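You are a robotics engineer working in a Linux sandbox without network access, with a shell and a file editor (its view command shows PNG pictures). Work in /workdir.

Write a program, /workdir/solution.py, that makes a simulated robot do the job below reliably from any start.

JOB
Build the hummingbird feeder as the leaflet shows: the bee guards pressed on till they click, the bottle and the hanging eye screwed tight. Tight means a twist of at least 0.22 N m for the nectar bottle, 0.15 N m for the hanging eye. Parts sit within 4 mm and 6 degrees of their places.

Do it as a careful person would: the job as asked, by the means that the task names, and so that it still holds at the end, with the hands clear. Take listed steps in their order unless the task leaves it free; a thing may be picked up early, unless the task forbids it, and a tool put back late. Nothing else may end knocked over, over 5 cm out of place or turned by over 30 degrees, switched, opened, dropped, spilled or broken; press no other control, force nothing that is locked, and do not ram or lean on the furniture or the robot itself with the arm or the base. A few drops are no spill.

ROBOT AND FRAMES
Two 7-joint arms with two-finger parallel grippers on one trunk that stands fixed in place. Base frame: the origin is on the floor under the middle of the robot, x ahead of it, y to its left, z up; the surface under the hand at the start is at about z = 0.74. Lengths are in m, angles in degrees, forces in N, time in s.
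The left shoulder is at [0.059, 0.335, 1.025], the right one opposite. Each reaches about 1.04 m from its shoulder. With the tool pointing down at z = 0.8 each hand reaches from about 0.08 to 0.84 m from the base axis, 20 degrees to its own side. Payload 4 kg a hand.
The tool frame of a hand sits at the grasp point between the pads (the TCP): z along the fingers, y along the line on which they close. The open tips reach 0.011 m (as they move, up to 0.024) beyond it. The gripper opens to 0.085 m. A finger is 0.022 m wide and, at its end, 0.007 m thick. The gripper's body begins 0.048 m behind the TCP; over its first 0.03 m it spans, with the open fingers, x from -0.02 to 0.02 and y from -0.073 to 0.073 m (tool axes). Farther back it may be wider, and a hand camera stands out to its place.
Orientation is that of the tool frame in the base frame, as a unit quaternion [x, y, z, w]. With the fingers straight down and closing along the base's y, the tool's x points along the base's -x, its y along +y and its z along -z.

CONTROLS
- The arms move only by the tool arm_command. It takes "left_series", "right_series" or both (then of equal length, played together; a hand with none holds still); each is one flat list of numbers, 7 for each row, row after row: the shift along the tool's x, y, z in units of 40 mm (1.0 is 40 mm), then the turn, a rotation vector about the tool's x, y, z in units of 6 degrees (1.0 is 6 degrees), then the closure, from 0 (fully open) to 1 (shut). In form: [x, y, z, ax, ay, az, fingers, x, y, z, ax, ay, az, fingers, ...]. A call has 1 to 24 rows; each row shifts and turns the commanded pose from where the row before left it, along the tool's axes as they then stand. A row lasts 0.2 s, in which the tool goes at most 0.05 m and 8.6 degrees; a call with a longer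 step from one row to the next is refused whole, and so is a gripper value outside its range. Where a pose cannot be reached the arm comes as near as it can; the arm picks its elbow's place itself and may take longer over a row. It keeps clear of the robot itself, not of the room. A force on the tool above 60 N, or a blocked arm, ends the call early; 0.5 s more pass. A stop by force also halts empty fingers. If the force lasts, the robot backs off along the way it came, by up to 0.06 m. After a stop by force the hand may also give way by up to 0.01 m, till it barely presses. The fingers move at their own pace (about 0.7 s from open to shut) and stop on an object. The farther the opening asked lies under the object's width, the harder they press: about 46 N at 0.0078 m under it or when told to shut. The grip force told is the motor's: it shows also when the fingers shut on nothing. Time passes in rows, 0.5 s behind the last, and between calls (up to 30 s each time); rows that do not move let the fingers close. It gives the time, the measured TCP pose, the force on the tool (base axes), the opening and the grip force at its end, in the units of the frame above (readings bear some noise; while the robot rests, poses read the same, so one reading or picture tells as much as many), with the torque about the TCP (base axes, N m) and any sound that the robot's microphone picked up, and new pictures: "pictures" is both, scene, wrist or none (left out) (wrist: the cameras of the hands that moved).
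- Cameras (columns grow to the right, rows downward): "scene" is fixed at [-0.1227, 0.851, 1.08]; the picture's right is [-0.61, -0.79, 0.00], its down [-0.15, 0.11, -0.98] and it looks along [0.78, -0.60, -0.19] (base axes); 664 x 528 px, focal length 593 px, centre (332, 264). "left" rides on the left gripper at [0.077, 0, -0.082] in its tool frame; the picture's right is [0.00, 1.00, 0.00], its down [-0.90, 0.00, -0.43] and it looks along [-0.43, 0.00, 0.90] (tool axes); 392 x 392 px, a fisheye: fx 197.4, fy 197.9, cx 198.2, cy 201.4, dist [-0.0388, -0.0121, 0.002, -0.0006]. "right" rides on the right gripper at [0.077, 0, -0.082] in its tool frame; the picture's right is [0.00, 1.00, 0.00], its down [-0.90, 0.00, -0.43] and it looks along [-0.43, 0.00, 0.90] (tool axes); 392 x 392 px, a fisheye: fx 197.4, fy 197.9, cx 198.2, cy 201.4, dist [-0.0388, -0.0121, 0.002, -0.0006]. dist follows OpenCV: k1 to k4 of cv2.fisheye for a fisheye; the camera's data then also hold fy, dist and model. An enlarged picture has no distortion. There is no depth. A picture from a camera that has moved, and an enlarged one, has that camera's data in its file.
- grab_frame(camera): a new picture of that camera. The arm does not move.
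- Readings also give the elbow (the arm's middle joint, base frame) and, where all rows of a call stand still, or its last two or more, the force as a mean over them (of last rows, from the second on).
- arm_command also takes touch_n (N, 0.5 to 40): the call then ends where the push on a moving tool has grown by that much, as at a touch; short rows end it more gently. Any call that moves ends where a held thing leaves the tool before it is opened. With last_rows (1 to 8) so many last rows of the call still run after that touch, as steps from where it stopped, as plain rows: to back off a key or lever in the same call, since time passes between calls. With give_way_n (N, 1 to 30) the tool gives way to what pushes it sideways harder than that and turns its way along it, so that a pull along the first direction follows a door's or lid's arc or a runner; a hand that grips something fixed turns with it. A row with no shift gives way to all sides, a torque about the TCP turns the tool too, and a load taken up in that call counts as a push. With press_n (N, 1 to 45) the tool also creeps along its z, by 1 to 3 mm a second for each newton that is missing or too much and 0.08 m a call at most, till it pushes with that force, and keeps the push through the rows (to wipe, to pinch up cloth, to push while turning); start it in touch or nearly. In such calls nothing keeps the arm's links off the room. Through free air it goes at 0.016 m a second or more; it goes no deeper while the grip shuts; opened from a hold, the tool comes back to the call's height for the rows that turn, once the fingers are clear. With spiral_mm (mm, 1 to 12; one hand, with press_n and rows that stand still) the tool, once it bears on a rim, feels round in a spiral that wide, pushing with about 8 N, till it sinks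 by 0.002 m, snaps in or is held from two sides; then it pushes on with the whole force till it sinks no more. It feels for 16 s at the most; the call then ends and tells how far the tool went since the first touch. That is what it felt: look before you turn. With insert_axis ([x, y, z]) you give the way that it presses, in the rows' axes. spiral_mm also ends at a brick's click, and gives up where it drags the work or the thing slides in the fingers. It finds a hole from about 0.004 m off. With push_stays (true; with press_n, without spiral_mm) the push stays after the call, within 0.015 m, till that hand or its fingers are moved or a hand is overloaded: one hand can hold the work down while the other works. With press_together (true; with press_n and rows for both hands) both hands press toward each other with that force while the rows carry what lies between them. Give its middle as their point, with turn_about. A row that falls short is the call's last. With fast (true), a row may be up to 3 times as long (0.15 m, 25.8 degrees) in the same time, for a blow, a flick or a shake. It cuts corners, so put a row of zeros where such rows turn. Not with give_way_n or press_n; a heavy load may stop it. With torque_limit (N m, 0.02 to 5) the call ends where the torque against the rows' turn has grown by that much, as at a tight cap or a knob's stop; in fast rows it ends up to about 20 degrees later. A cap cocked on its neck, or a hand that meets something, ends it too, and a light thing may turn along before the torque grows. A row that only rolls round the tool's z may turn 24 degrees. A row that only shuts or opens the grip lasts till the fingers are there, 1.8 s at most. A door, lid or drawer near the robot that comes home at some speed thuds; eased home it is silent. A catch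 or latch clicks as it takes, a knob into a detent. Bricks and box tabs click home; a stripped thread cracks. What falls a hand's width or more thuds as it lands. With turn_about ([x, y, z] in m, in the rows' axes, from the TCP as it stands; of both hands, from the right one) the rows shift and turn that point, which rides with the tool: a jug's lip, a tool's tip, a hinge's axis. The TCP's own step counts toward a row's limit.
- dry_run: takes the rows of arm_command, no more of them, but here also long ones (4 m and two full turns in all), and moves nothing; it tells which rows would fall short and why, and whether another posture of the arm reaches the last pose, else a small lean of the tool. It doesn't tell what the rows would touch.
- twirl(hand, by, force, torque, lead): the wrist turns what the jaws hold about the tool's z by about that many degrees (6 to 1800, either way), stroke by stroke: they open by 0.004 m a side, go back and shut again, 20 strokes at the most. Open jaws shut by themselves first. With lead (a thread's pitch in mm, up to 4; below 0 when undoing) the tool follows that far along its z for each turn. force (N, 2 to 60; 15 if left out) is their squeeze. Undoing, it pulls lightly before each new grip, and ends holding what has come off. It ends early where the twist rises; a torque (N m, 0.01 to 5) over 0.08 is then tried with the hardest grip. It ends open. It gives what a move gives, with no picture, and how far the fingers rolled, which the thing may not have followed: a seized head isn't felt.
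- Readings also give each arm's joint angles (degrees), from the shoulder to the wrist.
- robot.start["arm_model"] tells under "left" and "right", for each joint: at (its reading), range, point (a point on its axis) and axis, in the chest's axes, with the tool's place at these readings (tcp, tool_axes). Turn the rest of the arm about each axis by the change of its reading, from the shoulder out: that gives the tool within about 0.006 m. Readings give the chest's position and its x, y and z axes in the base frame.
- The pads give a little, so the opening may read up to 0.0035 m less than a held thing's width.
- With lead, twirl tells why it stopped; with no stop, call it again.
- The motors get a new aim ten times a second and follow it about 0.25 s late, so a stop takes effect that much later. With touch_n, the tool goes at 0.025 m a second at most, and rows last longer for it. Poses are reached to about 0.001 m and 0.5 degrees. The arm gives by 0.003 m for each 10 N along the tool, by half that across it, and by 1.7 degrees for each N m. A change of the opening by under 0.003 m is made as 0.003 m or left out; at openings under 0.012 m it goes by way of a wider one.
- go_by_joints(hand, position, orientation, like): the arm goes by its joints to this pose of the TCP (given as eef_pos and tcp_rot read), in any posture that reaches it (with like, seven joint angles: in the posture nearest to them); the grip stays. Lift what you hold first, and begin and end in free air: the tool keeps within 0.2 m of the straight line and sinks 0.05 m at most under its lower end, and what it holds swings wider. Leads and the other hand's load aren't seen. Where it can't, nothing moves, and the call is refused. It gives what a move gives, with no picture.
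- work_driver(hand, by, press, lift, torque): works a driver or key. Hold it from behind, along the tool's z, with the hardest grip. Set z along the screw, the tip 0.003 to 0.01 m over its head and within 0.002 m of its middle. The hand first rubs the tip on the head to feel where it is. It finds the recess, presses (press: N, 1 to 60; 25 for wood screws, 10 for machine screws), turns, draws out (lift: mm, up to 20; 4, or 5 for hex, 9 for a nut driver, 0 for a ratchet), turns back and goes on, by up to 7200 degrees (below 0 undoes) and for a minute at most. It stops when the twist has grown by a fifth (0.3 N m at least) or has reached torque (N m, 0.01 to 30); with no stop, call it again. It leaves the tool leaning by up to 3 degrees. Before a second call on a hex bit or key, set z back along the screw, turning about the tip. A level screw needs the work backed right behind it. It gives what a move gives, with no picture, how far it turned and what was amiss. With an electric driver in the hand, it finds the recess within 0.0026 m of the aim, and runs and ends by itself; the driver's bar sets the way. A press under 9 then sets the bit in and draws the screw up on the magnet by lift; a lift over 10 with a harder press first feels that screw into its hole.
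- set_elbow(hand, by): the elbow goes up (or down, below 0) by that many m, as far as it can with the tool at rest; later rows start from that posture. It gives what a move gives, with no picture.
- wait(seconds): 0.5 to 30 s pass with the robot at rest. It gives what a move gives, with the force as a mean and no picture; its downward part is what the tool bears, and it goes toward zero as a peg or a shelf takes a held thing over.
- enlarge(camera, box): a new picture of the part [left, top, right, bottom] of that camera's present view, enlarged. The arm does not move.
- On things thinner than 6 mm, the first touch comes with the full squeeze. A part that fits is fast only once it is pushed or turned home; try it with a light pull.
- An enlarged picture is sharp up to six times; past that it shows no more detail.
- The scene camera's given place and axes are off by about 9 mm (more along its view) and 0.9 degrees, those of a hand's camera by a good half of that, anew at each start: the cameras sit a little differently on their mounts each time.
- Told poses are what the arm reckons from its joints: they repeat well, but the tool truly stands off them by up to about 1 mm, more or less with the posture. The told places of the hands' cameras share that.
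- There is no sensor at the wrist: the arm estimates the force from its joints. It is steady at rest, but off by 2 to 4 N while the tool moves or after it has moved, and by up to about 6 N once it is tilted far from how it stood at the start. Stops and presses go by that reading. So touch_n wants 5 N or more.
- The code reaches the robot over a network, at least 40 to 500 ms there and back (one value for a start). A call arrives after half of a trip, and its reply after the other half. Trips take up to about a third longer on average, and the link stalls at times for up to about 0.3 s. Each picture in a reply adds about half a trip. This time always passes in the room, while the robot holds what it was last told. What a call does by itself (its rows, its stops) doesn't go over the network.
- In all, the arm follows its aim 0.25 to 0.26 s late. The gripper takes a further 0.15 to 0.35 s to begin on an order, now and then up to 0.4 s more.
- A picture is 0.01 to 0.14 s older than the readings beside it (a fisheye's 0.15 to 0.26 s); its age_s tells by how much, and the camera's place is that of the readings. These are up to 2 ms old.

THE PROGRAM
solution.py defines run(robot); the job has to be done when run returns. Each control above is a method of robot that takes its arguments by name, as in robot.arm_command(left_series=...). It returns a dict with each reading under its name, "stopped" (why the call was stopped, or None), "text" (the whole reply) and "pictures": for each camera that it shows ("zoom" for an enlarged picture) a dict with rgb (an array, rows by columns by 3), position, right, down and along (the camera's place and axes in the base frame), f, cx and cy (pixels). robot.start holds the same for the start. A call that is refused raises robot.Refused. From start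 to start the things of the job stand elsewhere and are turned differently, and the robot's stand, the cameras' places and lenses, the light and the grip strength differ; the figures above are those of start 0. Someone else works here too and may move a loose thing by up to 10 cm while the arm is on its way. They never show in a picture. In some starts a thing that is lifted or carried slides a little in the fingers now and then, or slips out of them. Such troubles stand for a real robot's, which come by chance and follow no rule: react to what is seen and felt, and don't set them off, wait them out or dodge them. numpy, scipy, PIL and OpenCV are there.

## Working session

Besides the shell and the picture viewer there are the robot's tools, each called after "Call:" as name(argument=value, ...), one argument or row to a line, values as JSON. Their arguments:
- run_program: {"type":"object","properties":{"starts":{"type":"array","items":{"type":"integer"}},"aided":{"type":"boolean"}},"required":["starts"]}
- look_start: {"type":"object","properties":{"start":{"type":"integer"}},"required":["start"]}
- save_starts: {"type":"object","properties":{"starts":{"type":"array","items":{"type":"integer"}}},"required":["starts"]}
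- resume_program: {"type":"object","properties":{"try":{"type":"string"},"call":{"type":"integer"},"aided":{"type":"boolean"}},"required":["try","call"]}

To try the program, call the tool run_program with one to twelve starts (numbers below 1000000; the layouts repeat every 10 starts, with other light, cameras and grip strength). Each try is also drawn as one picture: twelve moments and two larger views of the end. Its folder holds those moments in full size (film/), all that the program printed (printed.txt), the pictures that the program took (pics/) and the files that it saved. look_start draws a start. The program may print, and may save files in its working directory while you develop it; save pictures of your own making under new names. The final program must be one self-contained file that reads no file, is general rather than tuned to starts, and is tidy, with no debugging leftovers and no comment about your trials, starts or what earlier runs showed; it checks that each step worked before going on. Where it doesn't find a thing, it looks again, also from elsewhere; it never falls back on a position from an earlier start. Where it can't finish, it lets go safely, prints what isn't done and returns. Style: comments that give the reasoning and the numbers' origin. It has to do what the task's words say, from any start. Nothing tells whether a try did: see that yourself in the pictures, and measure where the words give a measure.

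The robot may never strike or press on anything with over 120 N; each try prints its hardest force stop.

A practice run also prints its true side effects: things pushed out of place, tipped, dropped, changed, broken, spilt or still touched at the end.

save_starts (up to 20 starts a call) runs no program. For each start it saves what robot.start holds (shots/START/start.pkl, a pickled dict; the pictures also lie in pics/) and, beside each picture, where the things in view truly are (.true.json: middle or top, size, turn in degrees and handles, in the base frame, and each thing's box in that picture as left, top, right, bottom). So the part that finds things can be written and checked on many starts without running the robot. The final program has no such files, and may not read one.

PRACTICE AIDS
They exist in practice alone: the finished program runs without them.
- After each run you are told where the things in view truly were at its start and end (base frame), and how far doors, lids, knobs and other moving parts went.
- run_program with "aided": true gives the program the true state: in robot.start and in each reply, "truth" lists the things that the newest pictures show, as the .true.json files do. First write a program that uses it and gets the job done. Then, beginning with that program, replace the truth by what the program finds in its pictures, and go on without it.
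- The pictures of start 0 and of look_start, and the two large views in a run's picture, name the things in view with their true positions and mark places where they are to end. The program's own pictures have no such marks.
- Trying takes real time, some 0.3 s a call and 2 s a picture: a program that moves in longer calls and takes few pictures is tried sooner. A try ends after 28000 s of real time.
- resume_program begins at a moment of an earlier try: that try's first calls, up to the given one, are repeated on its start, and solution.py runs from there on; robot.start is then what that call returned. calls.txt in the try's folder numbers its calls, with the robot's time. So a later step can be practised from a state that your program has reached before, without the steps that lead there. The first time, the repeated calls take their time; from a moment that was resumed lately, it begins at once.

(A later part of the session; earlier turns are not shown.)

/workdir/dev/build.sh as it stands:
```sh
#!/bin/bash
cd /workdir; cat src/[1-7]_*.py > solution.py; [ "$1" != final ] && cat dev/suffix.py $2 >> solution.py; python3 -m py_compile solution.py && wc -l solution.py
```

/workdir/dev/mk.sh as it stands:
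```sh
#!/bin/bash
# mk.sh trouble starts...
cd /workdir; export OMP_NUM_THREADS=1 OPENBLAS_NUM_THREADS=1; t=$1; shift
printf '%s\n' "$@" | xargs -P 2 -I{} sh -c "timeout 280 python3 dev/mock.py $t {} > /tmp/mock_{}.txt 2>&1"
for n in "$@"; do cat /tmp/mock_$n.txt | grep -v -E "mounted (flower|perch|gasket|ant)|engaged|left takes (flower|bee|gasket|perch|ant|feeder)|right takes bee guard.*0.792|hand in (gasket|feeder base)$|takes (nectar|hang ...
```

Call:
run_program(
  starts=[3,5,8],
  aided=true,
)

```text
start 3: the program ran to its end; ended at 156 s after 124 calls; force stops 0; side effects: none; picture: runs/034_start3/film.png
truly, at the start (base frame, m): feeder base middle [0.748, 0.215, 0.767], turned 87.0 degrees; perch ring middle [0.607, 0.479, 0.747], turned 81.0 degrees; gasket middle [0.595, 0.206, 0.743], turned 160.0 degrees; feeder flower middle [0.562, 0.268, 0.747], turned -116.0 degrees; feeder flower middle [0.74, -0.105, 0.747], turned 84.0 degrees; feeder flower middle [0.635, 0.1, 0.747], turned 102.0 degrees; feeder flower middle [0.518, -0.288, 0.747], turned -133.0 degrees; feeder flower middle [0.795, -0.203, 0.747], turned -172.0 degrees; ant moat middle [0.562, 0.09, 0.75], turned -48.0 degrees; bee guard middle [0.476, 0.326, 0.747], turned -58.0 degrees; bee guard middle [0.529, -0.105, 0.747], turned 63.0 degrees; bee guard middle [0.729, -0.156, 0.747], turned 90.0 degrees; bee guard middle [0.604, -0.185, 0.747], turned 173.0 degrees; bee guard middle [0.6, -0.253, 0.747], turned 95.0 degrees; nectar bottle middle [0.769, 0.032, 0.769], turned 71.0 degrees; hanging eye middle [0.672, -0.126, 0.748], turned 82.0 degrees
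truly, at the end (base frame, m): feeder base middle [0.748, 0.215, 0.767], turned 87.0 degrees; perch ring middle [0.607, 0.479, 0.747], turned 81.0 degrees; gasket middle [0.595, 0.206, 0.743], turned 160.0 degrees; feeder flower middle [0.562, 0.268, 0.747], turned -116.0 degrees; feeder flower middle [0.74, -0.105, 0.747], turned 84.0 degrees; feeder flower middle [0.635, 0.1, 0.747], turned 102.0 degrees; feeder flower middle [0.554, -0.339, 0.747], turned -137.0 degrees; feeder flower middle [0.795, -0.203, 0.747], turned -172.0 degrees; ant moat middle [0.562, 0.09, 0.75], turned -48.0 degrees; bee guard middle [0.476, 0.326, 0.747], turned -58.0 degrees; bee guard middle [0.529, -0.105, 0.747], turned 63.0 degrees; bee guard middle [0.729, -0.156, 0.747], turned 90.0 degrees; bee guard middle [0.604, -0.185, 0.747], turned 173.0 degrees; bee guard middle [0.6, -0.253, 0.747], turned 95.0 degrees; nectar bottle middle [0.769, 0.032, 0.769], turned 71.0 degrees; hanging eye middle [0.672, -0.126, 0.748], turned 82.0 degrees
plain right [-5.5, 4.34, 13.41, 0.3, -0.01, -0.1]
  mark [ 0.743 -0.103  0.747] 0.72
lean 10 right [-6.41, 3.32, 13.75, -0.03, 0.11, -0.23]
  mark [ 0.743 -0.103  0.747] 0.72
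lean 20 right [-5.01, 3.83, 12.18, 0.09, -0.03, -0.11]
  mark [0.564 0.269 0.747] 0.79
lean 40 right [-8.48, 4.3, 15.86, 0.45, 0.37, -0.18]

start 5: the program ran to its end; ended at 147 s after 108 calls; force stops 0; side effects: none; picture: runs/034_start5/film.png
truly, at the start (base frame, m): feeder base middle [0.686, 0.282, 0.767], turned -66.0 degrees; perch ring middle [0.702, 0.534, 0.747], turned -28.0 degrees; gasket middle [0.533, 0.35, 0.743], turned -172.0 degrees; feeder flower middle [0.537, 0.187, 0.747], turned -174.0 degrees; feeder flower middle [0.505, 0.28, 0.747], turned 6.0 degrees; feeder flower middle [0.569, -0.253, 0.747], turned -72.0 degrees; feeder flower middle [0.684, -0.283, 0.747], turned -26.0 degrees; feeder flower middle [0.574, 0.073, 0.747], turned -89.0 degrees; ant moat middle [0.543, -0.153, 0.75], turned 108.0 degrees; bee guard middle [0.798, 0.122, 0.747], turned 131.0 degrees; bee guard middle [0.601, -0.093, 0.747], turned 39.0 degrees; bee guard middle [0.674, -0.015, 0.747], turned 41.0 degrees; bee guard middle [0.725, -0.126, 0.747], turned 147.0 degrees; bee guard middle [0.508, -0.299, 0.747], turned -51.0 degrees; nectar bottle middle [0.693, 0.093, 0.769], turned -33.0 degrees; hanging eye middle [0.831, -0.112, 0.748], turned 10.0 degrees
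truly, at the end (base frame, m): feeder base middle [0.686, 0.282, 0.767], turned -66.0 degrees; perch ring middle [0.702, 0.534, 0.747], turned -28.0 degrees; gasket middle [0.533, 0.35, 0.743], turned -172.0 degrees; feeder flower middle [0.537, 0.187, 0.747], turned -174.0 degrees; feeder flower middle [0.505, 0.28, 0.747], turned 6.0 degrees; feeder flower middle [0.569, -0.253, 0.747], turned -72.0 degrees; feeder flower middle [0.684, -0.283, 0.747], turned -26.0 degrees; feeder flower middle [0.574, 0.073, 0.747], turned -89.0 degrees; ant moat middle [0.543, -0.153, 0.75], turned 108.0 degrees; bee guard middle [0.798, 0.122, 0.747], turned 131.0 degrees; bee guard middle [0.601, -0.093, 0.747], turned 39.0 degrees; bee guard middle [0.674, -0.015, 0.747], turned 41.0 degrees; bee guard middle [0.725, -0.126, 0.747], turned 147.0 degrees; bee guard middle [0.508, -0.299, 0.747], turned -51.0 degrees; nectar bottle middle [0.693, 0.093, 0.769], turned -33.0 degrees; hanging eye middle [0.831, -0.112, 0.748], turned 10.0 degrees
plain right [-2.39, -1.16, -8.62, 0.49, -0.22, -0.2]
  mark [0.537 0.187 0.747] 0.71
lean 10 right [-2.45, -1.79, -8.51, 0.48, -0.25, -0.63]
  mark [0.537 0.187 0.747] 0.71
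lean 20 right [-2.66, -1.62, -9.06, 0.45, -0.16, -0.47]
  mark [0.533 0.35  0.743] 0.83
lean 40 right [-2.28, -1.07, -7.01, 0.55, -0.42, -0.27]

start 8: the program ran to its end; ended at 139 s after 108 calls; force stops 0; side effects: none; picture: runs/034_start8/film.png
truly, at the start (base frame, m): feeder base middle [0.714, 0.18, 0.767], turned -113.0 degrees; perch ring middle [0.716, 0.415, 0.747], turned -4.0 degrees; gasket middle [0.554, 0.389, 0.743], turned 96.0 degrees; feeder flower middle [0.762, -0.166, 0.747], turned 100.0 degrees; feeder flower middle [0.568, 0.052, 0.747], turned 164.0 degrees; feeder flower middle [0.541, 0.12, 0.747], turned 1.0 degrees; feeder flower middle [0.875, -0.25, 0.747], turned -42.0 degrees; feeder flower middle [0.653, -0.414, 0.747], turned -107.0 degrees; ant moat middle [0.583, -0.166, 0.75], turned 41.0 degrees; bee guard middle [0.717, -0.246, 0.747], turned -147.0 degrees; bee guard middle [0.637, -0.262, 0.747], turned 65.0 degrees; bee guard middle [0.814, -0.325, 0.747], turned 173.0 degrees; bee guard middle [0.505, -0.211, 0.747], turned 68.0 degrees; bee guard middle [0.559, -0.297, 0.747], turned 92.0 degrees; nectar bottle middle [0.751, -0.004, 0.769], turned -42.0 degrees; hanging eye middle [0.689, -0.167, 0.748], turned -79.0 degrees
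truly, at the end (base frame, m): feeder base middle [0.714, 0.18, 0.767], turned -113.0 degrees; perch ring middle [0.716, 0.415, 0.747], turned -4.0 degrees; gasket middle [0.554, 0.389, 0.743], turned 96.0 degrees; feeder flower middle [0.762, -0.166, 0.747], turned 100.0 degrees; feeder flower middle [0.568, 0.052, 0.747], turned 164.0 degrees; feeder flower middle [0.541, 0.12, 0.747], turned 1.0 degrees; feeder flower middle [0.875, -0.25, 0.747], turned -42.0 degrees; feeder flower middle [0.653, -0.414, 0.747], turned -107.0 degrees; ant moat middle [0.583, -0.166, 0.75], turned 41.0 degrees; bee guard middle [0.717, -0.246, 0.747], turned -147.0 degrees; bee guard middle [0.637, -0.262, 0.747], turned 65.0 degrees; bee guard middle [0.814, -0.325, 0.747], turned 173.0 degrees; bee guard middle [0.505, -0.211, 0.747], turned 68.0 degrees; bee guard middle [0.559, -0.297, 0.747], turned 92.0 degrees; nectar bottle middle [0.751, -0.004, 0.769], turned -42.0 degrees; hanging eye middle [0.689, -0.167, 0.748], turned -79.0 degrees
plain right [-0.91, 3.93, 2.87, -0.16, 0.33, 0.09]
  mark [0.54  0.121 0.747] 0.66
lean 10 right [-1.06, 3.59, 2.78, -0.08, 0.34, -0.3]
  mark [ 0.762 -0.167  0.747] 0.72
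lean 20 right [-1.23, 2.98, 3.22, -0.3, 0.37, -0.37]
  mark [ 0.878 -0.252  0.747] 0.82
lean 40 right [-1.0, 4.85, 4.09, 0.45, 0.39, -0.62]
```

```bash
cd /workdir; dev/build.sh final; timeout 575 dev/mk.sh 1 $(seq 1300 1323) > /dev/null 2>&1; cat > dev/mq.sh <<'E'
#!/bin/bash
# mq.sh starts... : only failures and collisions
for n in "$@"; do f=/tmp/mock_$n.txt; [ -f $f ] || continue; ok=$(grep -c '^The feeder is built' $f); t=$(grep -v "MOCK\|^===\|^The feeder\|^LAYOUT" $f | wc -l); ev=$(grep -c "SLIP\|MOVED\|DRIFT" $f)
c=$(grep "COLLISION\|OUT OF REACH\|touch " $f | grep -v "gauge\|left table.*fit_gasket\|touch hand in feeder base\|touch hand in gasket\|touch rim" | head -3 | cut -c1-190)
if [ $ok = 0 ] || ! tail -1 $f | grep -q "mounted 16 clicks 5"; then echo; echo "FAIL $n $(tail -1 $f | cut -c1-90)"; grep -v "MOCK\|^===\|^The feeder\|^LAYOUT" $f | uniq -c | tail -4 | cut -c1-140; else echo -n "$n:$t/$ev "; fi; [ -n "$c" ] && { echo; echo "$c"; }; done; echo
E
chmod +x dev/mq.sh; dev/mq.sh $(seq 1300 1323)
```

```text
2344 solution.py
1300:2/3 1301:2/3 1302:5/7 1303:8/8 
   [859] MOCK OUT OF REACH right 324.77140926926467
1304:2/2 1305:6/9 
FAIL 1306 === 1306: clock 788 cpu 44 calls 667 pics 259 real 61; mounted 2 clicks 0 tight []
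      2 perch ring: the perch ring looks different each time
      2 perch ring: the fingers met something on their way to the perch ring
      1 perch ring: the perch ring is not where it was seen
      1 Not done: perch ring, gasket, flower, bee guard, nectar bottle, ant moat, hanging eye

   [245] MOCK touch hand in perch ring
   [246] MOCK touch hand in perch ring
   [276] MOCK touch hand in perch ring
1307:2/2 1308:4/6 
FAIL 1309 === 1309: clock 1012 cpu 47 calls 803 pics 295 real 63; mounted 14 clicks 5 tight []
      2 perch ring: the perch ring is not where it was seen
      2 perch ring: the perch ring looks different each time
      2 perch ring: the perch ring is not where it was seen
      1 Not done: perch ring, nectar bottle, ant moat, hanging eye

   [682] MOCK COLLISION left hand in nectar bottle 11.0 [0.726 0.244 0.874] ['fit_ring', 'put_on', 'fetch', 'take', 'travel', 'go', 'glide']
   [685] MOCK COLLISION left hand in nectar bottle 8.9 [0.726 0.244 0.883] ['recover', 'overlook', 'travel', 'go', 'glide']

FAIL 1310 === 1310: clock 846 cpu 34 calls 718 pics 251 real 45; mounted 5 clicks 0 tight []
      1 flower: the held thing left the tool
     15 flower: the feeder is not where it was
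      1 Not done: flower, bee guard, nectar bottle, ant moat, hanging eye

   [273] MOCK COLLISION left load in feeder base 1.9 [0.621 0.21  0.832] ['rescue', 'pluck', 'set_down', 'travel', 'go', 'glide']
   [723] MOCK touch load in perch ring
   [724] MOCK touch load in perch ring
1311:4/4 1312:9/8 
   [702] MOCK OUT OF REACH right 325.0932636394297
1313:7/8 1314:4/6 1315:8/8 
   [589] MOCK touch top
   [594] MOCK COLLISION left hand in flower 4.5 [0.693 0.198 0.799] ['fit_guard', 'press', 'push']
1316:2/2 1317:8/8 1318:7/8 1319:4/4 1320:3/2 1321:3/4 1322:8/9 
FAIL 1323    [672] MOCK COLLISION left hand in feeder base 7.5 [0.609 0.34  0.787] ['fit_guard', 'pr
      1 flower: the held thing left the tool
      5 bee guard: the left hand was held up

   [468] MOCK touch top
   [473] MOCK COLLISION left hand in flower 4.5 [0.655 0.31  0.799] ['fit_guard', 'press', 'push']
   [475] MOCK COLLISION left hand in flower 4.1 [0.655 0.31  0.791] ['fit_guard', 'press', 'push']
```

```bash
cd /workdir; timeout 575 dev/mk.sh 1 $(seq 1324 1347) > /dev/null 2>&1; dev/mq.sh $(seq 1324 1347)
```

```text
1324:5/5 1325:5/5 
   [728] MOCK COLLISION left hand in nectar bottle 12.2 [0.683 0.186 0.886] ['recover', 'free', 'let_go', 'grip']
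1326:4/4 1327:2/2 1328:3/3 1329:3/4 1330:4/5 1331:5/7 1332:6/6 1333:7/7 1334:5/5 1335:7/8 1336:0/0 1337:4/5 1338:7/8 
   [694] MOCK OUT OF REACH right 317.59747900537525
1339:1/2 1340:5/5 
   [998] MOCK COLLISION left hand in ant moat 7.2 [0.65  0.135 0.916] ['fit_moat', 'centre_moat', 'close', 'grip']
   [999] MOCK COLLISION left hand in ant moat 7.2 [0.65  0.135 0.916] ['recover', 'free', 'let_go', 'relax']
   [1001] MOCK COLLISION left hand in ant moat 5.4 [0.65  0.135 0.916] ['recover', 'free', 'let_go', 'grip']
1341:6/7 
   [520] MOCK COLLISION left hand in nectar bottle 23.8 [0.654 0.369 0.851] ['recover', 'free', 'let_go', 'relax']
1342:7/8 
   [822] MOCK COLLISION left hand in nectar bottle 1.3 [0.696 0.257 0.886] ['recover', 'free', 'let_go', 'grip']
1343:3/3 1344:2/2 1345:6/5 1346:6/6 1347:6/6 
   [536] MOCK touch top
   [645] MOCK COLLISION left hand in nectar bottle 17.2 [0.733 0.459 0.862] ['recover', 'free', 'let_go', 'relax']
```

```bash
cd /workdir; for n in 1306 1309 1310 1323; do echo "--- $n"; head -1 /tmp/mock_$n.txt | cut -c1-110; done; echo; grep -v "^LAYOUT" /tmp/mock_1306.txt | head -24 | cut -c1-150; echo ......; grep -v "^LAYOUT" /tmp/mock_1309.txt | grep -B8 -A8 "COLLISION left hand in nectar bottle 11" | cut -c1-170; echo ......; grep -v "^LAYOUT" /tmp/mock_1310.txt | grep -B8 -A10 "load in feeder base" | cut -c1-170; echo .....; grep -B8 -A3 "touch top" /tmp/mock_1323.txt | head -16 | cut -c1-170
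```

```text
--- 1306
LAYOUT bas(0.62,0.14) rin(0.72,0.55) gas(0.60,0.34) bot(0.74,0.27) moa(0.79,-0.01) eye(0.75,0.05) flo(0.83,0.2
--- 1309
LAYOUT bas(0.63,0.28) rin(0.61,0.57) gas(0.62,0.12) bot(0.56,-0.19) moa(0.53,-0.11) eye(0.85,0.08) flo(0.80,-0
--- 1310
LAYOUT bas(0.63,0.28) rin(0.62,0.61) gas(0.49,0.39) bot(0.79,-0.31) moa(0.59,-0.28) eye(0.54,-0.02) flo(0.72,0
--- 1323
LAYOUT bas(0.73,0.30) rin(0.63,0.54) gas(0.51,0.42) bot(0.70,-0.14) moa(0.69,0.03) eye(0.61,-0.25) flo(0.54,-0

=== start 1306
   [75] MOCK left takes nectar bottle w=57.9 shift=0.3 [0.736 0.266 0.769] tilt 45 j7 -117
   [84] MOCK left puts nectar bottle [0.715 0.305 0.813] fall 0.0 lean 0
   [90] MOCK MOVED perch ring [-0.01   0.085  0.   ]
perch ring: the perch ring is not where it was seen
   [105] MOCK left takes perch ring w=6.9 shift=0.2 [0.705 0.632 0.746] tilt 0 j7 62
   [120] MOCK mounted perch ring off 0.32 z 8.0 yaw 0.1
   [125] MOCK MOVED feeder base [-0.048  0.006  0.   ]
perch ring: the perch ring has come out of its seat
perch ring: the perch ring is not where it was seen
   [240] MOCK MOVED flower [ 0.076 -0.002  0.   ]
   [245] MOCK touch hand in perch ring
   [246] MOCK touch hand in perch ring
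perch ring: the fingers met something on their way to the perch ring
   [276] MOCK touch hand in perch ring
   [277] MOCK touch hand in perch ring
perch ring: the fingers met something on their way to the perch ring
   [311] MOCK touch hand in perch ring
   [312] MOCK touch hand in perch ring
perch ring: the fingers met something on their way to the perch ring
   [407] MOCK touch hand in perch ring
   [408] MOCK touch hand in perch ring
perch ring: the fingers met something on their way to the perch ring
   [435] MOCK touch hand in perch ring
......
   [580] MOCK SLIDE
   [583] MOCK left puts nectar bottle [0.656 0.543 0.813] fall -0.0 lean 0
   [599] MOCK left takes nectar bottle w=57.6 shift=0.0 [0.656 0.543 0.812] tilt 0 j7 79
   [614] MOCK engaged nectar bottle off 0.04
   [620] MOCK MOVED feeder base [-0.044 -0.033  0.   ]
nectar bottle: the fingers missed it
   [666] MOCK MOVED feeder base [ 0.077 -0.021  0.   ]
nectar bottle: the fingers missed it
   [682] MOCK COLLISION left hand in nectar bottle 11.0 [0.726 0.244 0.874] ['fit_ring', 'put_on', 'fetch', 'take', 'travel', 'go', 'glide']
perch ring: the perch ring is not where it was seen
   [685] MOCK COLLISION left hand in nectar bottle 8.9 [0.726 0.244 0.883] ['recover', 'overlook', 'travel', 'go', 'glide']
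perch ring: the perch ring looks different each time
perch ring: the perch ring looks different each time
perch ring: the perch ring is not where it was seen
perch ring: the perch ring looks different each time
perch ring: the perch ring looks different each time
perch ring: the perch ring looks different each time
......
   [181] MOCK mounted flower off 0.04 z 30.0 yaw -0.2
   [193] MOCK left takes flower w=30.9 shift=0.4 [ 0.614 -0.094  0.747] tilt 28 j7 11
   [208] MOCK mounted flower off 0.11 z 30.0 yaw 0.2
   [221] MOCK left takes flower w=30.9 shift=0.5 [ 0.642 -0.167  0.747] tilt 28 j7 44
   [226] MOCK SLIP
   [226] MOCK left puts flower [0.63  0.228 0.816] fall 69.4 lean 0
flower: the held thing left the tool
   [270] MOCK left takes perch ring w=11.7 shift=0.5 [0.661 0.329 0.754] tilt 15 j7 -105
   [273] MOCK COLLISION left load in feeder base 1.9 [0.621 0.21  0.832] ['rescue', 'pluck', 'set_down', 'travel', 'go', 'glide']
   [281] MOCK left puts perch ring [0.645 0.062 0.746] fall -0.1 lean 0
flower: the feeder is not where it was
flower: the feeder is not where it was
flower: the feeder is not where it was
   [401] MOCK right takes flower w=30.9 shift=0.5 [ 0.714 -0.287  0.747] tilt 28 j7 -78
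   [408] MOCK right puts flower [ 0.595 -0.116  0.747] fall 0.0 lean 0
   [426] MOCK left takes flower w=31.2 shift=0.6 [ 0.595 -0.115  0.747] tilt 28 j7 -12
flower: the feeder is not where it was
   [443] MOCK left puts flower [0.595 0.516 0.747] fall 0.0 lean 0
flower: the feeder is not where it was
.....
   [350] MOCK left takes flower w=31.2 shift=0.6 [0.565 0.006 0.747] tilt 28 j7 64
   [364] MOCK mounted flower off 0.09 z 30.0 yaw -0.1
   [376] MOCK left takes bee guard w=15.0 shift=0.0 [0.625 0.095 0.747] tilt 28 j7 -74
   [391] MOCK engaged bee guard off 0.47
   [404] MOCK left takes bee guard w=14.7 shift=0.2 [0.801 0.194 0.747] tilt 28 j7 42
   [422] MOCK engaged bee guard off 1.38
   [436] MOCK left takes bee guard w=14.7 shift=0.2 [ 0.624 -0.078  0.747] tilt 28 j7 25
   [456] MOCK mounted bee guard off 0.86 z 45.5 yaw -31.8
   [468] MOCK touch top
   [473] MOCK COLLISION left hand in flower 4.5 [0.655 0.31  0.799] ['fit_guard', 'press', 'push']
   [475] MOCK COLLISION left hand in flower 4.1 [0.655 0.31  0.791] ['fit_guard', 'press', 'push']
   [476] MOCK COLLISION left hand in feeder base 7.5 [0.655 0.31  0.787] ['fit_guard', 'press', 'push']
   [477] MOCK COLLISION left hand in feeder base 10.5 [0.655 0.31  0.783] ['fit_guard', 'press', 'push']
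   [478] MOCK COLLISION left hand in feeder base 7.9 [0.655 0.31  0.779] ['fit_guard', 'press', 'push']
   [479] MOCK COLLISION left hand in feeder base 10.1 [0.655 0.31  0.775] ['fit_guard', 'press', 'push']
   [480] MOCK COLLISION left hand in feeder base 10.5 [0.655 0.31  0.771] ['fit_guard', 'press', 'push']
```

```bash
cd /workdir; ls; wc -l src/* solution.py; grep -n "def " src/7_job* | head -80
```

```text
__pycache__
bak
dev
fits.pkl
log.txt
mont.py
pics
runs
shots
solution.py
src
start0
truth.py
   119 src/1_base.py
   136 src/2_shapes.py
   342 src/3_vision.py
   358 src/4_room.py
   240 src/5_arm.py
   332 src/6_plan.py
   817 src/7_job.py
  2344 solution.py
  4688 total
8:    def __init__(self, robot):
15:    def base(self):
18:    def go(self, arm, end):
35:    def unwind(self, arm):
46:    def park(self, arm):
51:    def travel(self, arm, end):
58:    def scan(self, arm):
61:    def take_in(self, views):
67:    def survey(self):
90:    def calibrate(self, arm):
127:    def find(self, kind):
140:    def overlook(self, point, doubtful=()):
155:    def review(self):
167:    def stray(self, kind, place):
185:    def look_past(self, arm, part, margin):
194:    def locate(self, arm, reach=0.012):
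208:    def track(self, arm):
216:    def confirm(self, arm, part):
240:    def take(self, parts, decide):
257:    def pick_up(self, grasp):
263:    def close(self, grasp, start):
282:    def gauge(self, grasp):
291:    def let_go(self, arm):
302:    def set_down(self, grasp):
312:    def pluck(self, part):
321:    def free(self, arm, here):
338:    def recover(self):
355:def lookout(x, y):
381:    def build(self):
405:    def begin(self):
409:    def relocate(self, parts, decide):
416:    def fetch(self, kind):
434:    def dislodge(self, parts):
445:    def rescue(self):
459:    def set_aside(self, point):
472:    def make_room(self):
481:    def draw_near(self, limit):
497:    def hold_feeder(self, arm, kind):
503:    def line_up(self, grasp):
540:    def insert(self, arm, goal, fitting):
542:        def at(height):
553:    def put_on(self, kind):
566:    def check(self, part, final=True):
579:    def press(self, arm, limit):
589:    def touch_down(self, point, opening, turn=0):
601:    def fit_ring(self):
623:    def fit_gasket(self):
643:    def fit_flower(self):
650:    def fit_guard(self):
667:    def fit_bottle(self):
670:    def fit_moat(self):
678:    def fit_eye(self):
688:    def axes(self):
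699:    def centre_moat(self):
712:    def screw_on(self, kind):
728:    def retake(self, part):
733:    def reckon(self, part, by):
740:    def wind(self, part, by, rate=23):
745:    def regrip(self, part):
757:    def run_down(self, part):
779:    def tighten(self, part):
784:        def borne():
787:        def tight():
811:def run(robot):
```

```bash
cd /workdir; cat src/7_job.py | sed -n 1,420p
```

```text
# ---------------------------------------------------------------- handling

class Hands:
    """Finding, taking and putting down. The left hand mounts; the right one fetches from afar and holds."""
    # Four enlargements that together cover the table in front of a hand, in fisheye pixels.
    TILES = [(79, 116, 208, 253), (93, 43, 207, 134), (188, 116, 318, 253), (190, 43, 304, 134)]

    def __init__(self, robot):
        self.link, self.room = Link(robot), Room()
        self.left, self.right = Arm(self.link, 'left'), Arm(self.link, 'right')
        self.plan = Planner(self.room, self.left, self.right)
        self.mishap = None   # the place where a step last went wrong

    @property
    def base(self):
        return self.room.one(BASE_KIND)

    def go(self, arm, end):
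        if arm.goal.near(end, 0.015, 12):
            if not arm.goal.near(end, 0.0025, 2):
                arm.glide(end)
            return
        step = 0.016 if arm.carries(BOTTLE_KIND) else 0.048   # flung, it would roll off the table
        way = self.plan.route(arm, end)
        if arm.reaches(way):
            arm.glide(*way, step=step)
            if arm.load or abs(arm.roll_over) < 95:
                return
        self.unwind(arm)
        way = self.plan.route(arm, end)
        if not arm.reaches(way):
            raise Trouble(f'the {arm.name} hand finds no way')
        arm.glide(*way, step=step)

    def unwind(self, arm):
        """Stops high over the table and gets the elbow up and the wrist to mid-range, which opens most ways."""
        hub = Pose(np.array([0.58, 0.33 * arm.side, 1.08]), aim(0, 25))
        ways = [self.plan.route(arm, end) for end in (hub, Pose(hub.p, arm.goal.R))]
        ways += [[arm.goal + UP * rise] for rise in (0.3, 0.2, 0.12)]
        way = next(filter(arm.reaches, ways), None)
        if way is None:
            raise Trouble(f'the {arm.name} arm is stuck')
        arm.glide(*way)
        arm.jump(hub)

    def park(self, arm):
        rest = Pose(np.array([0.4, 0.56 * arm.side, 1.0]), aim(20 * arm.side))
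        if not arm.goal.near(rest, 0.03, 12):
            self.go(arm, rest)

    def travel(self, arm, end):
        """Goes there once the other hand, unless it holds something, is out of the way."""
        other = self.right if arm is self.left else self.left
        if other.grasp is None:
            self.park(other)
        self.go(arm, end)

    def scan(self, arm):
        return [arm.picture(box) for box in self.TILES] + [arm.picture()]

    def take_in(self, views):
        for view in views:
            self.room.chart(view)
        for view in sorted(views, key=lambda view: view.lens is not None):   # the sharp ones first
            self.room.notice(view)

    def survey(self):
        """Maps the table and corrects the places of both hand cameras."""
        self.room.forget()
        self.left.jump(lookout(0.5, 0.42))
        self.right.jump(lookout(0.5, -0.2))
        views = {}
        for arm in (self.left, self.right):
            arm.gains = arm.gains * arm.picture().balance()
            views[arm] = self.scan(arm)
        self.take_in(views[self.left] + views[self.right])
        self.calibrate(self.right)
        self.travel(self.left, lookout(0.5, 0.14))
        views[self.left] += self.scan(self.left)
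        self.take_in(views[self.left][-5:])
        self.calibrate(self.left)
        self.room.forget()
        for arm, seen in views.items():
            for view in seen:
                view.mount(arm.mount)
        self.take_in(views[self.left] + views[self.right])
        self.find(BASE_KIND)
        self.base.seat = Pose(np.zeros(3))

    def calibrate(self, arm):
        """Sees one flat part from near and far and from opposite sides; only the true mount makes them agree."""
        marks = [part for part in self.room.loose(FLOWER_KIND) + self.room.loose(GASKET_KIND) if part.pose.lean < 20]
        marks.sort(key=lambda part: abs(apart(part.middle, arm.shoulder) - 0.5) + 0.08 * (part.kind is GASKET_KIND))
        for mark in marks:
            shape, poses = mark.kind.shape, self.plan.tour(arm, mark.middle)
            if poses is None:
                continue
            views = [arm.look(mark.middle, 0.06)]
            for pose in poses:
                self.travel(arm, pose)
                views.append(arm.look(mark.middle, 0.05))
            # An error along the camera's axis makes the mark look higher or lower than it is.
            turns, spread = range(0, 72, 12) if shape.period else (0,), [0.02, 0.02, 0.015, 0, 0, 15]
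            fits = [fit(view, shape, mark.pose, 0.03, turns, spread) for view in views]
            fits, mount = [found for found in fits if found.support > 0.45], arm.mount
            if len(fits) < 4:
                self.room.notice(arm.picture())
                continue
            # The views have to agree on which petal is which, so all take their turn from the clearest one.
            clearest = max(fits, key=lambda found: found.support).pose
            fits = [fit(found.edges.view, shape, Pose(found.pose.p, clearest.R), 0.003, spread=spread)
                    for found in fits]
            fits = [found for found in fits if found.edges]
            pose = Pose(clearest.p * FLAT + UP * mark.floor, clearest.R)
            for _ in range(3):
                mount, pose, miss = calibrate([found.edges for found in fits], pose, mount)
                fits = [fit(found.edges.view, shape, pose, 0.003) for found in fits]
                fits = [found for found in fits if found.support > 0.4]
                if len(fits) < 4:
                    break
            if len(fits) >= 4 and miss < 1.5:
                arm.mount = mount
                return
        if self.plan.doubt < 4:   # in the end it makes do with the mount as told
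            raise Trouble(f'the {arm.name} camera could not be checked')

    def find(self, kind):
        """The loose parts of that kind. If none is known, both hands look over the table from ever new places."""
        for x, y in product((0.52, 0.63), (0.14, 0.45, -0.15, -0.4)):
            if self.room.loose(kind):
                break
            arm = self.left if y > 0 else self.right
            self.travel(arm, lookout(x, y + 0.08 * self.plan.whim()))
            self.take_in(self.scan(arm))
        parts = self.room.loose(kind)
        if not parts:
            raise Trouble(f'no {kind.name} is to be seen')
        return [part for part in parts if part.floor > TABLE + 0.005] or parts   # first what lies on the feeder

    def overlook(self, point, doubtful=()):
        """Looks at that place and round it from higher up, and gives the arm that did.

        The doubtful parts are known afterwards only if they have been seen anew.
        """
        arm = self.left if apart(point, self.left.shoulder) < apart(point, self.right.shoulder) + 0.2 else self.right
        self.travel(arm, self.plan.vantage(arm, point, 0.3))
        arm.grip(arm.FULL_OPENING)   # they hide the least so
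        if apart(point, self.base.pose.p) < 0.2:
            self.track(arm)
        self.room.parts = self.room.others(*doubtful)
        self.room.notice(arm.look(point, 0.14))
        self.room.notice(arm.picture())
        return arm

    def review(self):
        """Looks at all loose parts afresh, as some may have been pushed away unseen and others be listed twice."""
        left = self.room.loose()
        while left:
            point = left[0].middle
            near = left[:1] + [part for part in left[1:] if np.linalg.norm(part.points - point, axis=1).max() < 0.11]
            left = [part for part in left if part not in near]
            with suppress(*FAILURES):
                self.overlook(point, near)
        if self.room.misses(BOTTLE_KIND):   # standing, it is in the way of the hands
            self.find(BOTTLE_KIND)

    def stray(self, kind, place):
        """Where a part of that kind lies near that place in a way that no fit explains. Two views tell how high."""
        arm = self.overlook(place)
        far = arm.look(place, 0.14)
        first = self.room.stray(far, kind)
        if first is None or not self.room.misses(kind):
            return None
        point = far.meet(first, TABLE + 0.025)
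        self.go(arm, self.plan.vantage(arm, point, 0.18))
        near = arm.look(point, kind.shape.radius + 0.025)
        second = self.room.stray(near, kind)
        if second is None:
            return None
        floor = TABLE + DECK * (apart(point, self.base.pose.p) < DECK_RADIUS - 0.005)
        height = min(floor + np.arange(4, 40) * MM,
                     key=lambda z: np.hypot(apart(far.meet(first, z), near.meet(second, z)), 0.1 * (z - floor - 0.012)))
        return near.meet(second, height)

    def look_past(self, arm, part, margin):
        """A view of the base or its ring, without what the hand's load and the tall parts cover."""
        view = arm.look(part.middle, part.kind.shape.radius + margin)
        if arm.load:
            view.hide(arm.load.kind.shape, arm.pose @ arm.hold)
        for tall in self.room.mounted(BOTTLE_KIND, MOAT_KIND):
            view.hidden |= view.paint(tall.kind.shape.pieces, tall.pose, 2)
        return view

    def locate(self, arm, reach=0.012):
        """Finds the feeder in a new picture, by its ring once that is on, and tells whether it did."""
        guide = (self.room.mounted(RING_KIND) or [self.base])[0]
        view = self.look_past(arm, guide, reach)
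        found = fit(view, self.room.marks(BASE) if guide is self.base else RING, guide.pose, reach, range(-36, 36, 6))
        askew = guide is not self.base and hanging(view, guide.middle, found)
        if askew:
            guide.pose, guide.seat, guide.done = askew.pose, None, False
            raise Trouble('the perch ring has come out of its seat')
        if found.support < 0.45 or found.seen < 40:
            return False
        self.room.move_base(found.pose @ guide.seat.inverse())
        return True

    def track(self, arm):
        """Finds the feeder from where the hand is, or else from higher up and as far off as it may have been moved."""
        if not self.locate(arm):
            self.go(arm, self.plan.vantage(arm, self.base.middle, 0.3))
            self.locate(arm, 0.11)
            if not self.locate(arm, 0.02):
                raise Trouble('the feeder is not where it was')

    def confirm(self, arm, part):
        """Measures the part from close by, and notes whatever else has changed round it."""
        kind = part.kind
        if part.floor > TABLE + 0.005:
            self.track(arm)
        self.room.notice(arm.picture())
        if part in self.room.parts:
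            view = arm.look(part.middle, kind.shape.radius + 0.015)
            if part.seat is not None:
                found = fit(view, kind.face(part.pose), part.pose, 0.004, range(-90, 90, 15))
            else:
                # A long part that lies half under the hand could be taken the wrong way round afresh.
                known = fit(view, kind.shape, part.pose, 0.01) if kind.leans[0] and part.pose.lean > 20 else Fit(None)
                found = identify(view, kind, view.project(part.middle), part.floor, 0.012, known)
            if found.support > 0.3:
                part.pose, part.sharpness = found.pose, view.scale(part.middle)
                return
            if part.seat is None:
                self.room.parts.remove(part)
                pixel = self.room.stray(view, kind)
                if pixel is not None and self.plan.doubt:   # it is there, but leans on something
                    self.pluck(Part(kind, Pose(view.meet(pixel, TABLE + 0.01) - kind.shape.middle)))
        raise Trouble(f'the {kind.name} is not where it was seen')

    def take(self, parts, decide):
        """Takes one of the parts as decide() plans it, before and after a close look. Gives the grasp, or None."""
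        grasp = decide(parts)
        for look in range(4):
            if grasp is None:
                return None
            self.plan.detour = 0.4 * 3 ** look   # so that it does not waver between two grasps that are about as good
            arm, part, planned = grasp.arm, grasp.part, grasp.tool
            arm.asked = grasp.grip.wide * MM
            self.travel(arm, planned + UP * HOVER)
            self.confirm(arm, part)
            grasp = decide([part])
            if grasp and grasp.arm is arm and grasp.tool.near(planned, 0.012, 12):
                self.pick_up(grasp)
                return grasp
        raise Trouble(f'the {part.kind.name} looks different each time')

    def pick_up(self, grasp):
        arm = grasp.arm
        self.close(grasp, grasp.tool + UP * HOVER)
        arm.load, arm.hold = grasp.part, arm.pose.inverse() @ grasp.part.pose
        arm.hold.p[1] = grasp.hold.p[1]   # the fingers centre it

    def close(self, grasp, start):
        """Feels its way from the start to the grasp and shuts the fingers."""
        arm, name = grasp.arm, grasp.part.kind.name
        arm.asked = grasp.grip.wide * MM
        self.travel(arm, start)
        if abs(arm.opening - arm.asked) > 0.004:
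            arm.grip(arm.asked)
        arm.grasp = grasp
        if not arm.feel(grasp.tool, 0.003):
            raise Trouble(f'the fingers met something on their way to the {name}')
        if grasp.grip.gauged:
            self.gauge(grasp)
        if grasp.grip.tight is None:
            arm.pinch()
        else:
            arm.grip(grasp.grip.tight * MM)
        if not arm.holds(grasp.grip):
            raise Trouble(f'the fingers missed the {name}')

    def gauge(self, grasp):
        """Sets the fingertips' height from a touch of the table, as told poses are off by up to 1 mm."""
        arm, tool = grasp.arm, grasp.tool
        gap = tool.p[2] - fingertip(arm.opening) - grasp.part.floor
        arm.push(-UP * (gap + 0.004))
        tool += UP * (arm.pose.p[2] + gap - self.plan.whim() * MM - tool.p[2])
        for above in (0.004, 0.0015, 0):   # the last steps go one way, as a joint that reverses sticks
            arm.glide(tool + UP * above)

    def let_go(self, arm):
        """Opens the fingers and draws them back."""
        grip, part = arm.grasp.grip, arm.grasp.part
        on_feeder = part.seat is not None and grip is part.kind.upright
        arm.relax()
        arm.load = None
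        arm.grip((part.kind.fitting.release if on_feeder else grip.wide) * MM)
        arm.grasp = None
        # A bottle on the table stands up to 52 mm over the fingertips, which may narrow as the next move begins.
        arm.glide(withdrawn(arm.goal, part.kind, HOVER if part.seat is None else 0.04))

    def set_down(self, grasp):
        arm, part = grasp.arm, grasp.part
        tool = grasp.goal @ arm.hold.inverse()
        self.travel(arm, tool + UP * (0.03 if grasp.grip.tight is None else 0.015))   # it may hang any way down
        arm.feel(tool + -UP * 0.004, 0.007, 0.004)
        lean = min(part.kind.leans, key=lambda lean: abs(lean - grasp.goal.lean))
        yaw = azimuth(grasp.goal.axis) if lean else grasp.goal.yaw
        part.pose, part.sharpness = part.kind.shape.resting(grasp.goal(part.kind.shape.middle), TABLE, lean, yaw), 0
        self.let_go(arm)

    def pluck(self, part):
        """Moves the part to a free place without regard to how it lies, and tells whether there was a way to."""
        grasp = self.plan.pluck(part)
        if grasp:
            self.pick_up(grasp)
            self.set_down(grasp)
            self.overlook(grasp.goal.p, [part])
        return grasp is not None

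    def free(self, arm, here):
        """Gets the hand empty and clear. A loose part goes to a free place on the table, or else down right here."""
        part = arm.load
        if part and part.seat is None:
            if not arm.holds(arm.grasp.grip):
                self.room.parts = self.room.others(part)   # it fell, and has to be found anew
                arm.load = None
            else:
                part.pose = arm.pose @ arm.hold
                grasp = Grasp(arm, part, arm.grasp.grip, arm.pose, 0)
                if not here and self.plan.onto_table(grasp, self.plan.crowding(part)) < np.inf:
                    return self.set_down(grasp)
                arm.feel(arm.goal + -UP * (part.floor - TABLE + 0.005), np.inf)
                part.pose = arm.pose @ arm.hold
        if arm.grasp:
            self.let_go(arm)

    def recover(self):
        """Frees both hands and looks at the place where the step went wrong."""
        busy = min((self.left, self.right), key=lambda arm: (arm.grasp is None, arm.pose.p[2]))
        self.mishap = busy.pose.p * FLAT + UP * TABLE
        for arm in (self.right, self.left):
            for attempt in range(6):
                with suppress(*FAILURES):
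                    self.free(arm, attempt > 2)
                    break
        if self.left.grasp is None and self.right.grasp is None and self.room.mounted(BASE_KIND):
            with suppress(*FAILURES):
                self.overlook(self.mishap)
            with suppress(*FAILURES):
                if self.plan.doubt % 4 == 2:
                    self.review()


def lookout(x, y):
    return Pose(np.array([x, y, 1.04]), aim(0, 25))


# --------------------------------------------------------------------- job

@dataclass(frozen=True)
class Thread:
    pitch: float
    angle: float     # from the first touch to the seat
    step: float      # degrees between two torque readings
    anchor: Kind     # the part by which the other hand holds the feeder


# Held by a guard the feeder gives way, so the steps can be longer than when it is held by the bottle.
THREADS = {BOTTLE_KIND: Thread(0.003, 720, 4, GUARD_KIND), EYE_KIND: Thread(0.001, 1440, 1.5, BOTTLE_KIND)}
# 0.22 and 0.15 N m are asked, but friction in the joints puts an arm's reading off by up to 0.25 N m. So a reading of
# TWIST counts only after that many degrees past the seat, each of which adds about 0.013 N m.
TWIST, PAST_SEAT = 0.42, 24


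class Job(Hands):
    PATIENCE = 16   # failures in a row before it gives up
    # For a part that stands on the rim, in mm; the narrowest holes take their post from 0.7 mm off.
    NUDGES = [(0, 0), (-1, 0), (1, 0), (0, 1), (0, -1), (0, 0)]

    def build(self):
        """Works through the leaflet, and gives the kinds of part that are not done."""
        steps = {BASE_KIND: self.begin, RING_KIND: self.fit_ring, GASKET_KIND: self.fit_gasket,
                 FLOWER_KIND: self.fit_flower, GUARD_KIND: self.fit_guard, BOTTLE_KIND: self.fit_bottle,
                 MOAT_KIND: self.fit_moat, EYE_KIND: self.fit_eye}
        most = 0
        while True:
            undone = [kind for kind in steps if self.room.wants(kind)]
            if not undone or self.plan.doubt >= self.PATIENCE or self.left.grasp or self.right.grasp:
                return undone
            try:
                if self.plan.doubt % 4 and self.room.mounted(BASE_KIND):   # not always, as it may chase a shadow
                    self.rescue()
                steps[undone[0]]()
            except FAILURES as trouble:
                print(f'{undone[0].name}: {trouble}')
                self.plan.doubt += 1
                self.recover()
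            # Once all parts of a kind are on, any other of that kind was a mistaken sighting.
            self.room.parts = [part for part in self.room.parts if part.seat is not None or self.room.wants(part.kind)]
            done = sum(part.done for part in self.room.parts)
            if done > most:
                most, self.plan.doubt = done, 0

    def begin(self):
        self.survey()
        self.base.done = True

    def relocate(self, parts, decide):
        """Moves one of these parts to a free place on the table, and tells whether there was a way to."""
        grasp = self.take(parts, decide)
        if grasp:
            self.set_down(grasp)
        return grasp is not None

    def fetch(self, kind):
        """Gets a part of that kind into the left hand, upright and fit for a seat, and gives the grasp."""
        checked = False
        for _ in range(8):
            parts = self.find(kind)
```

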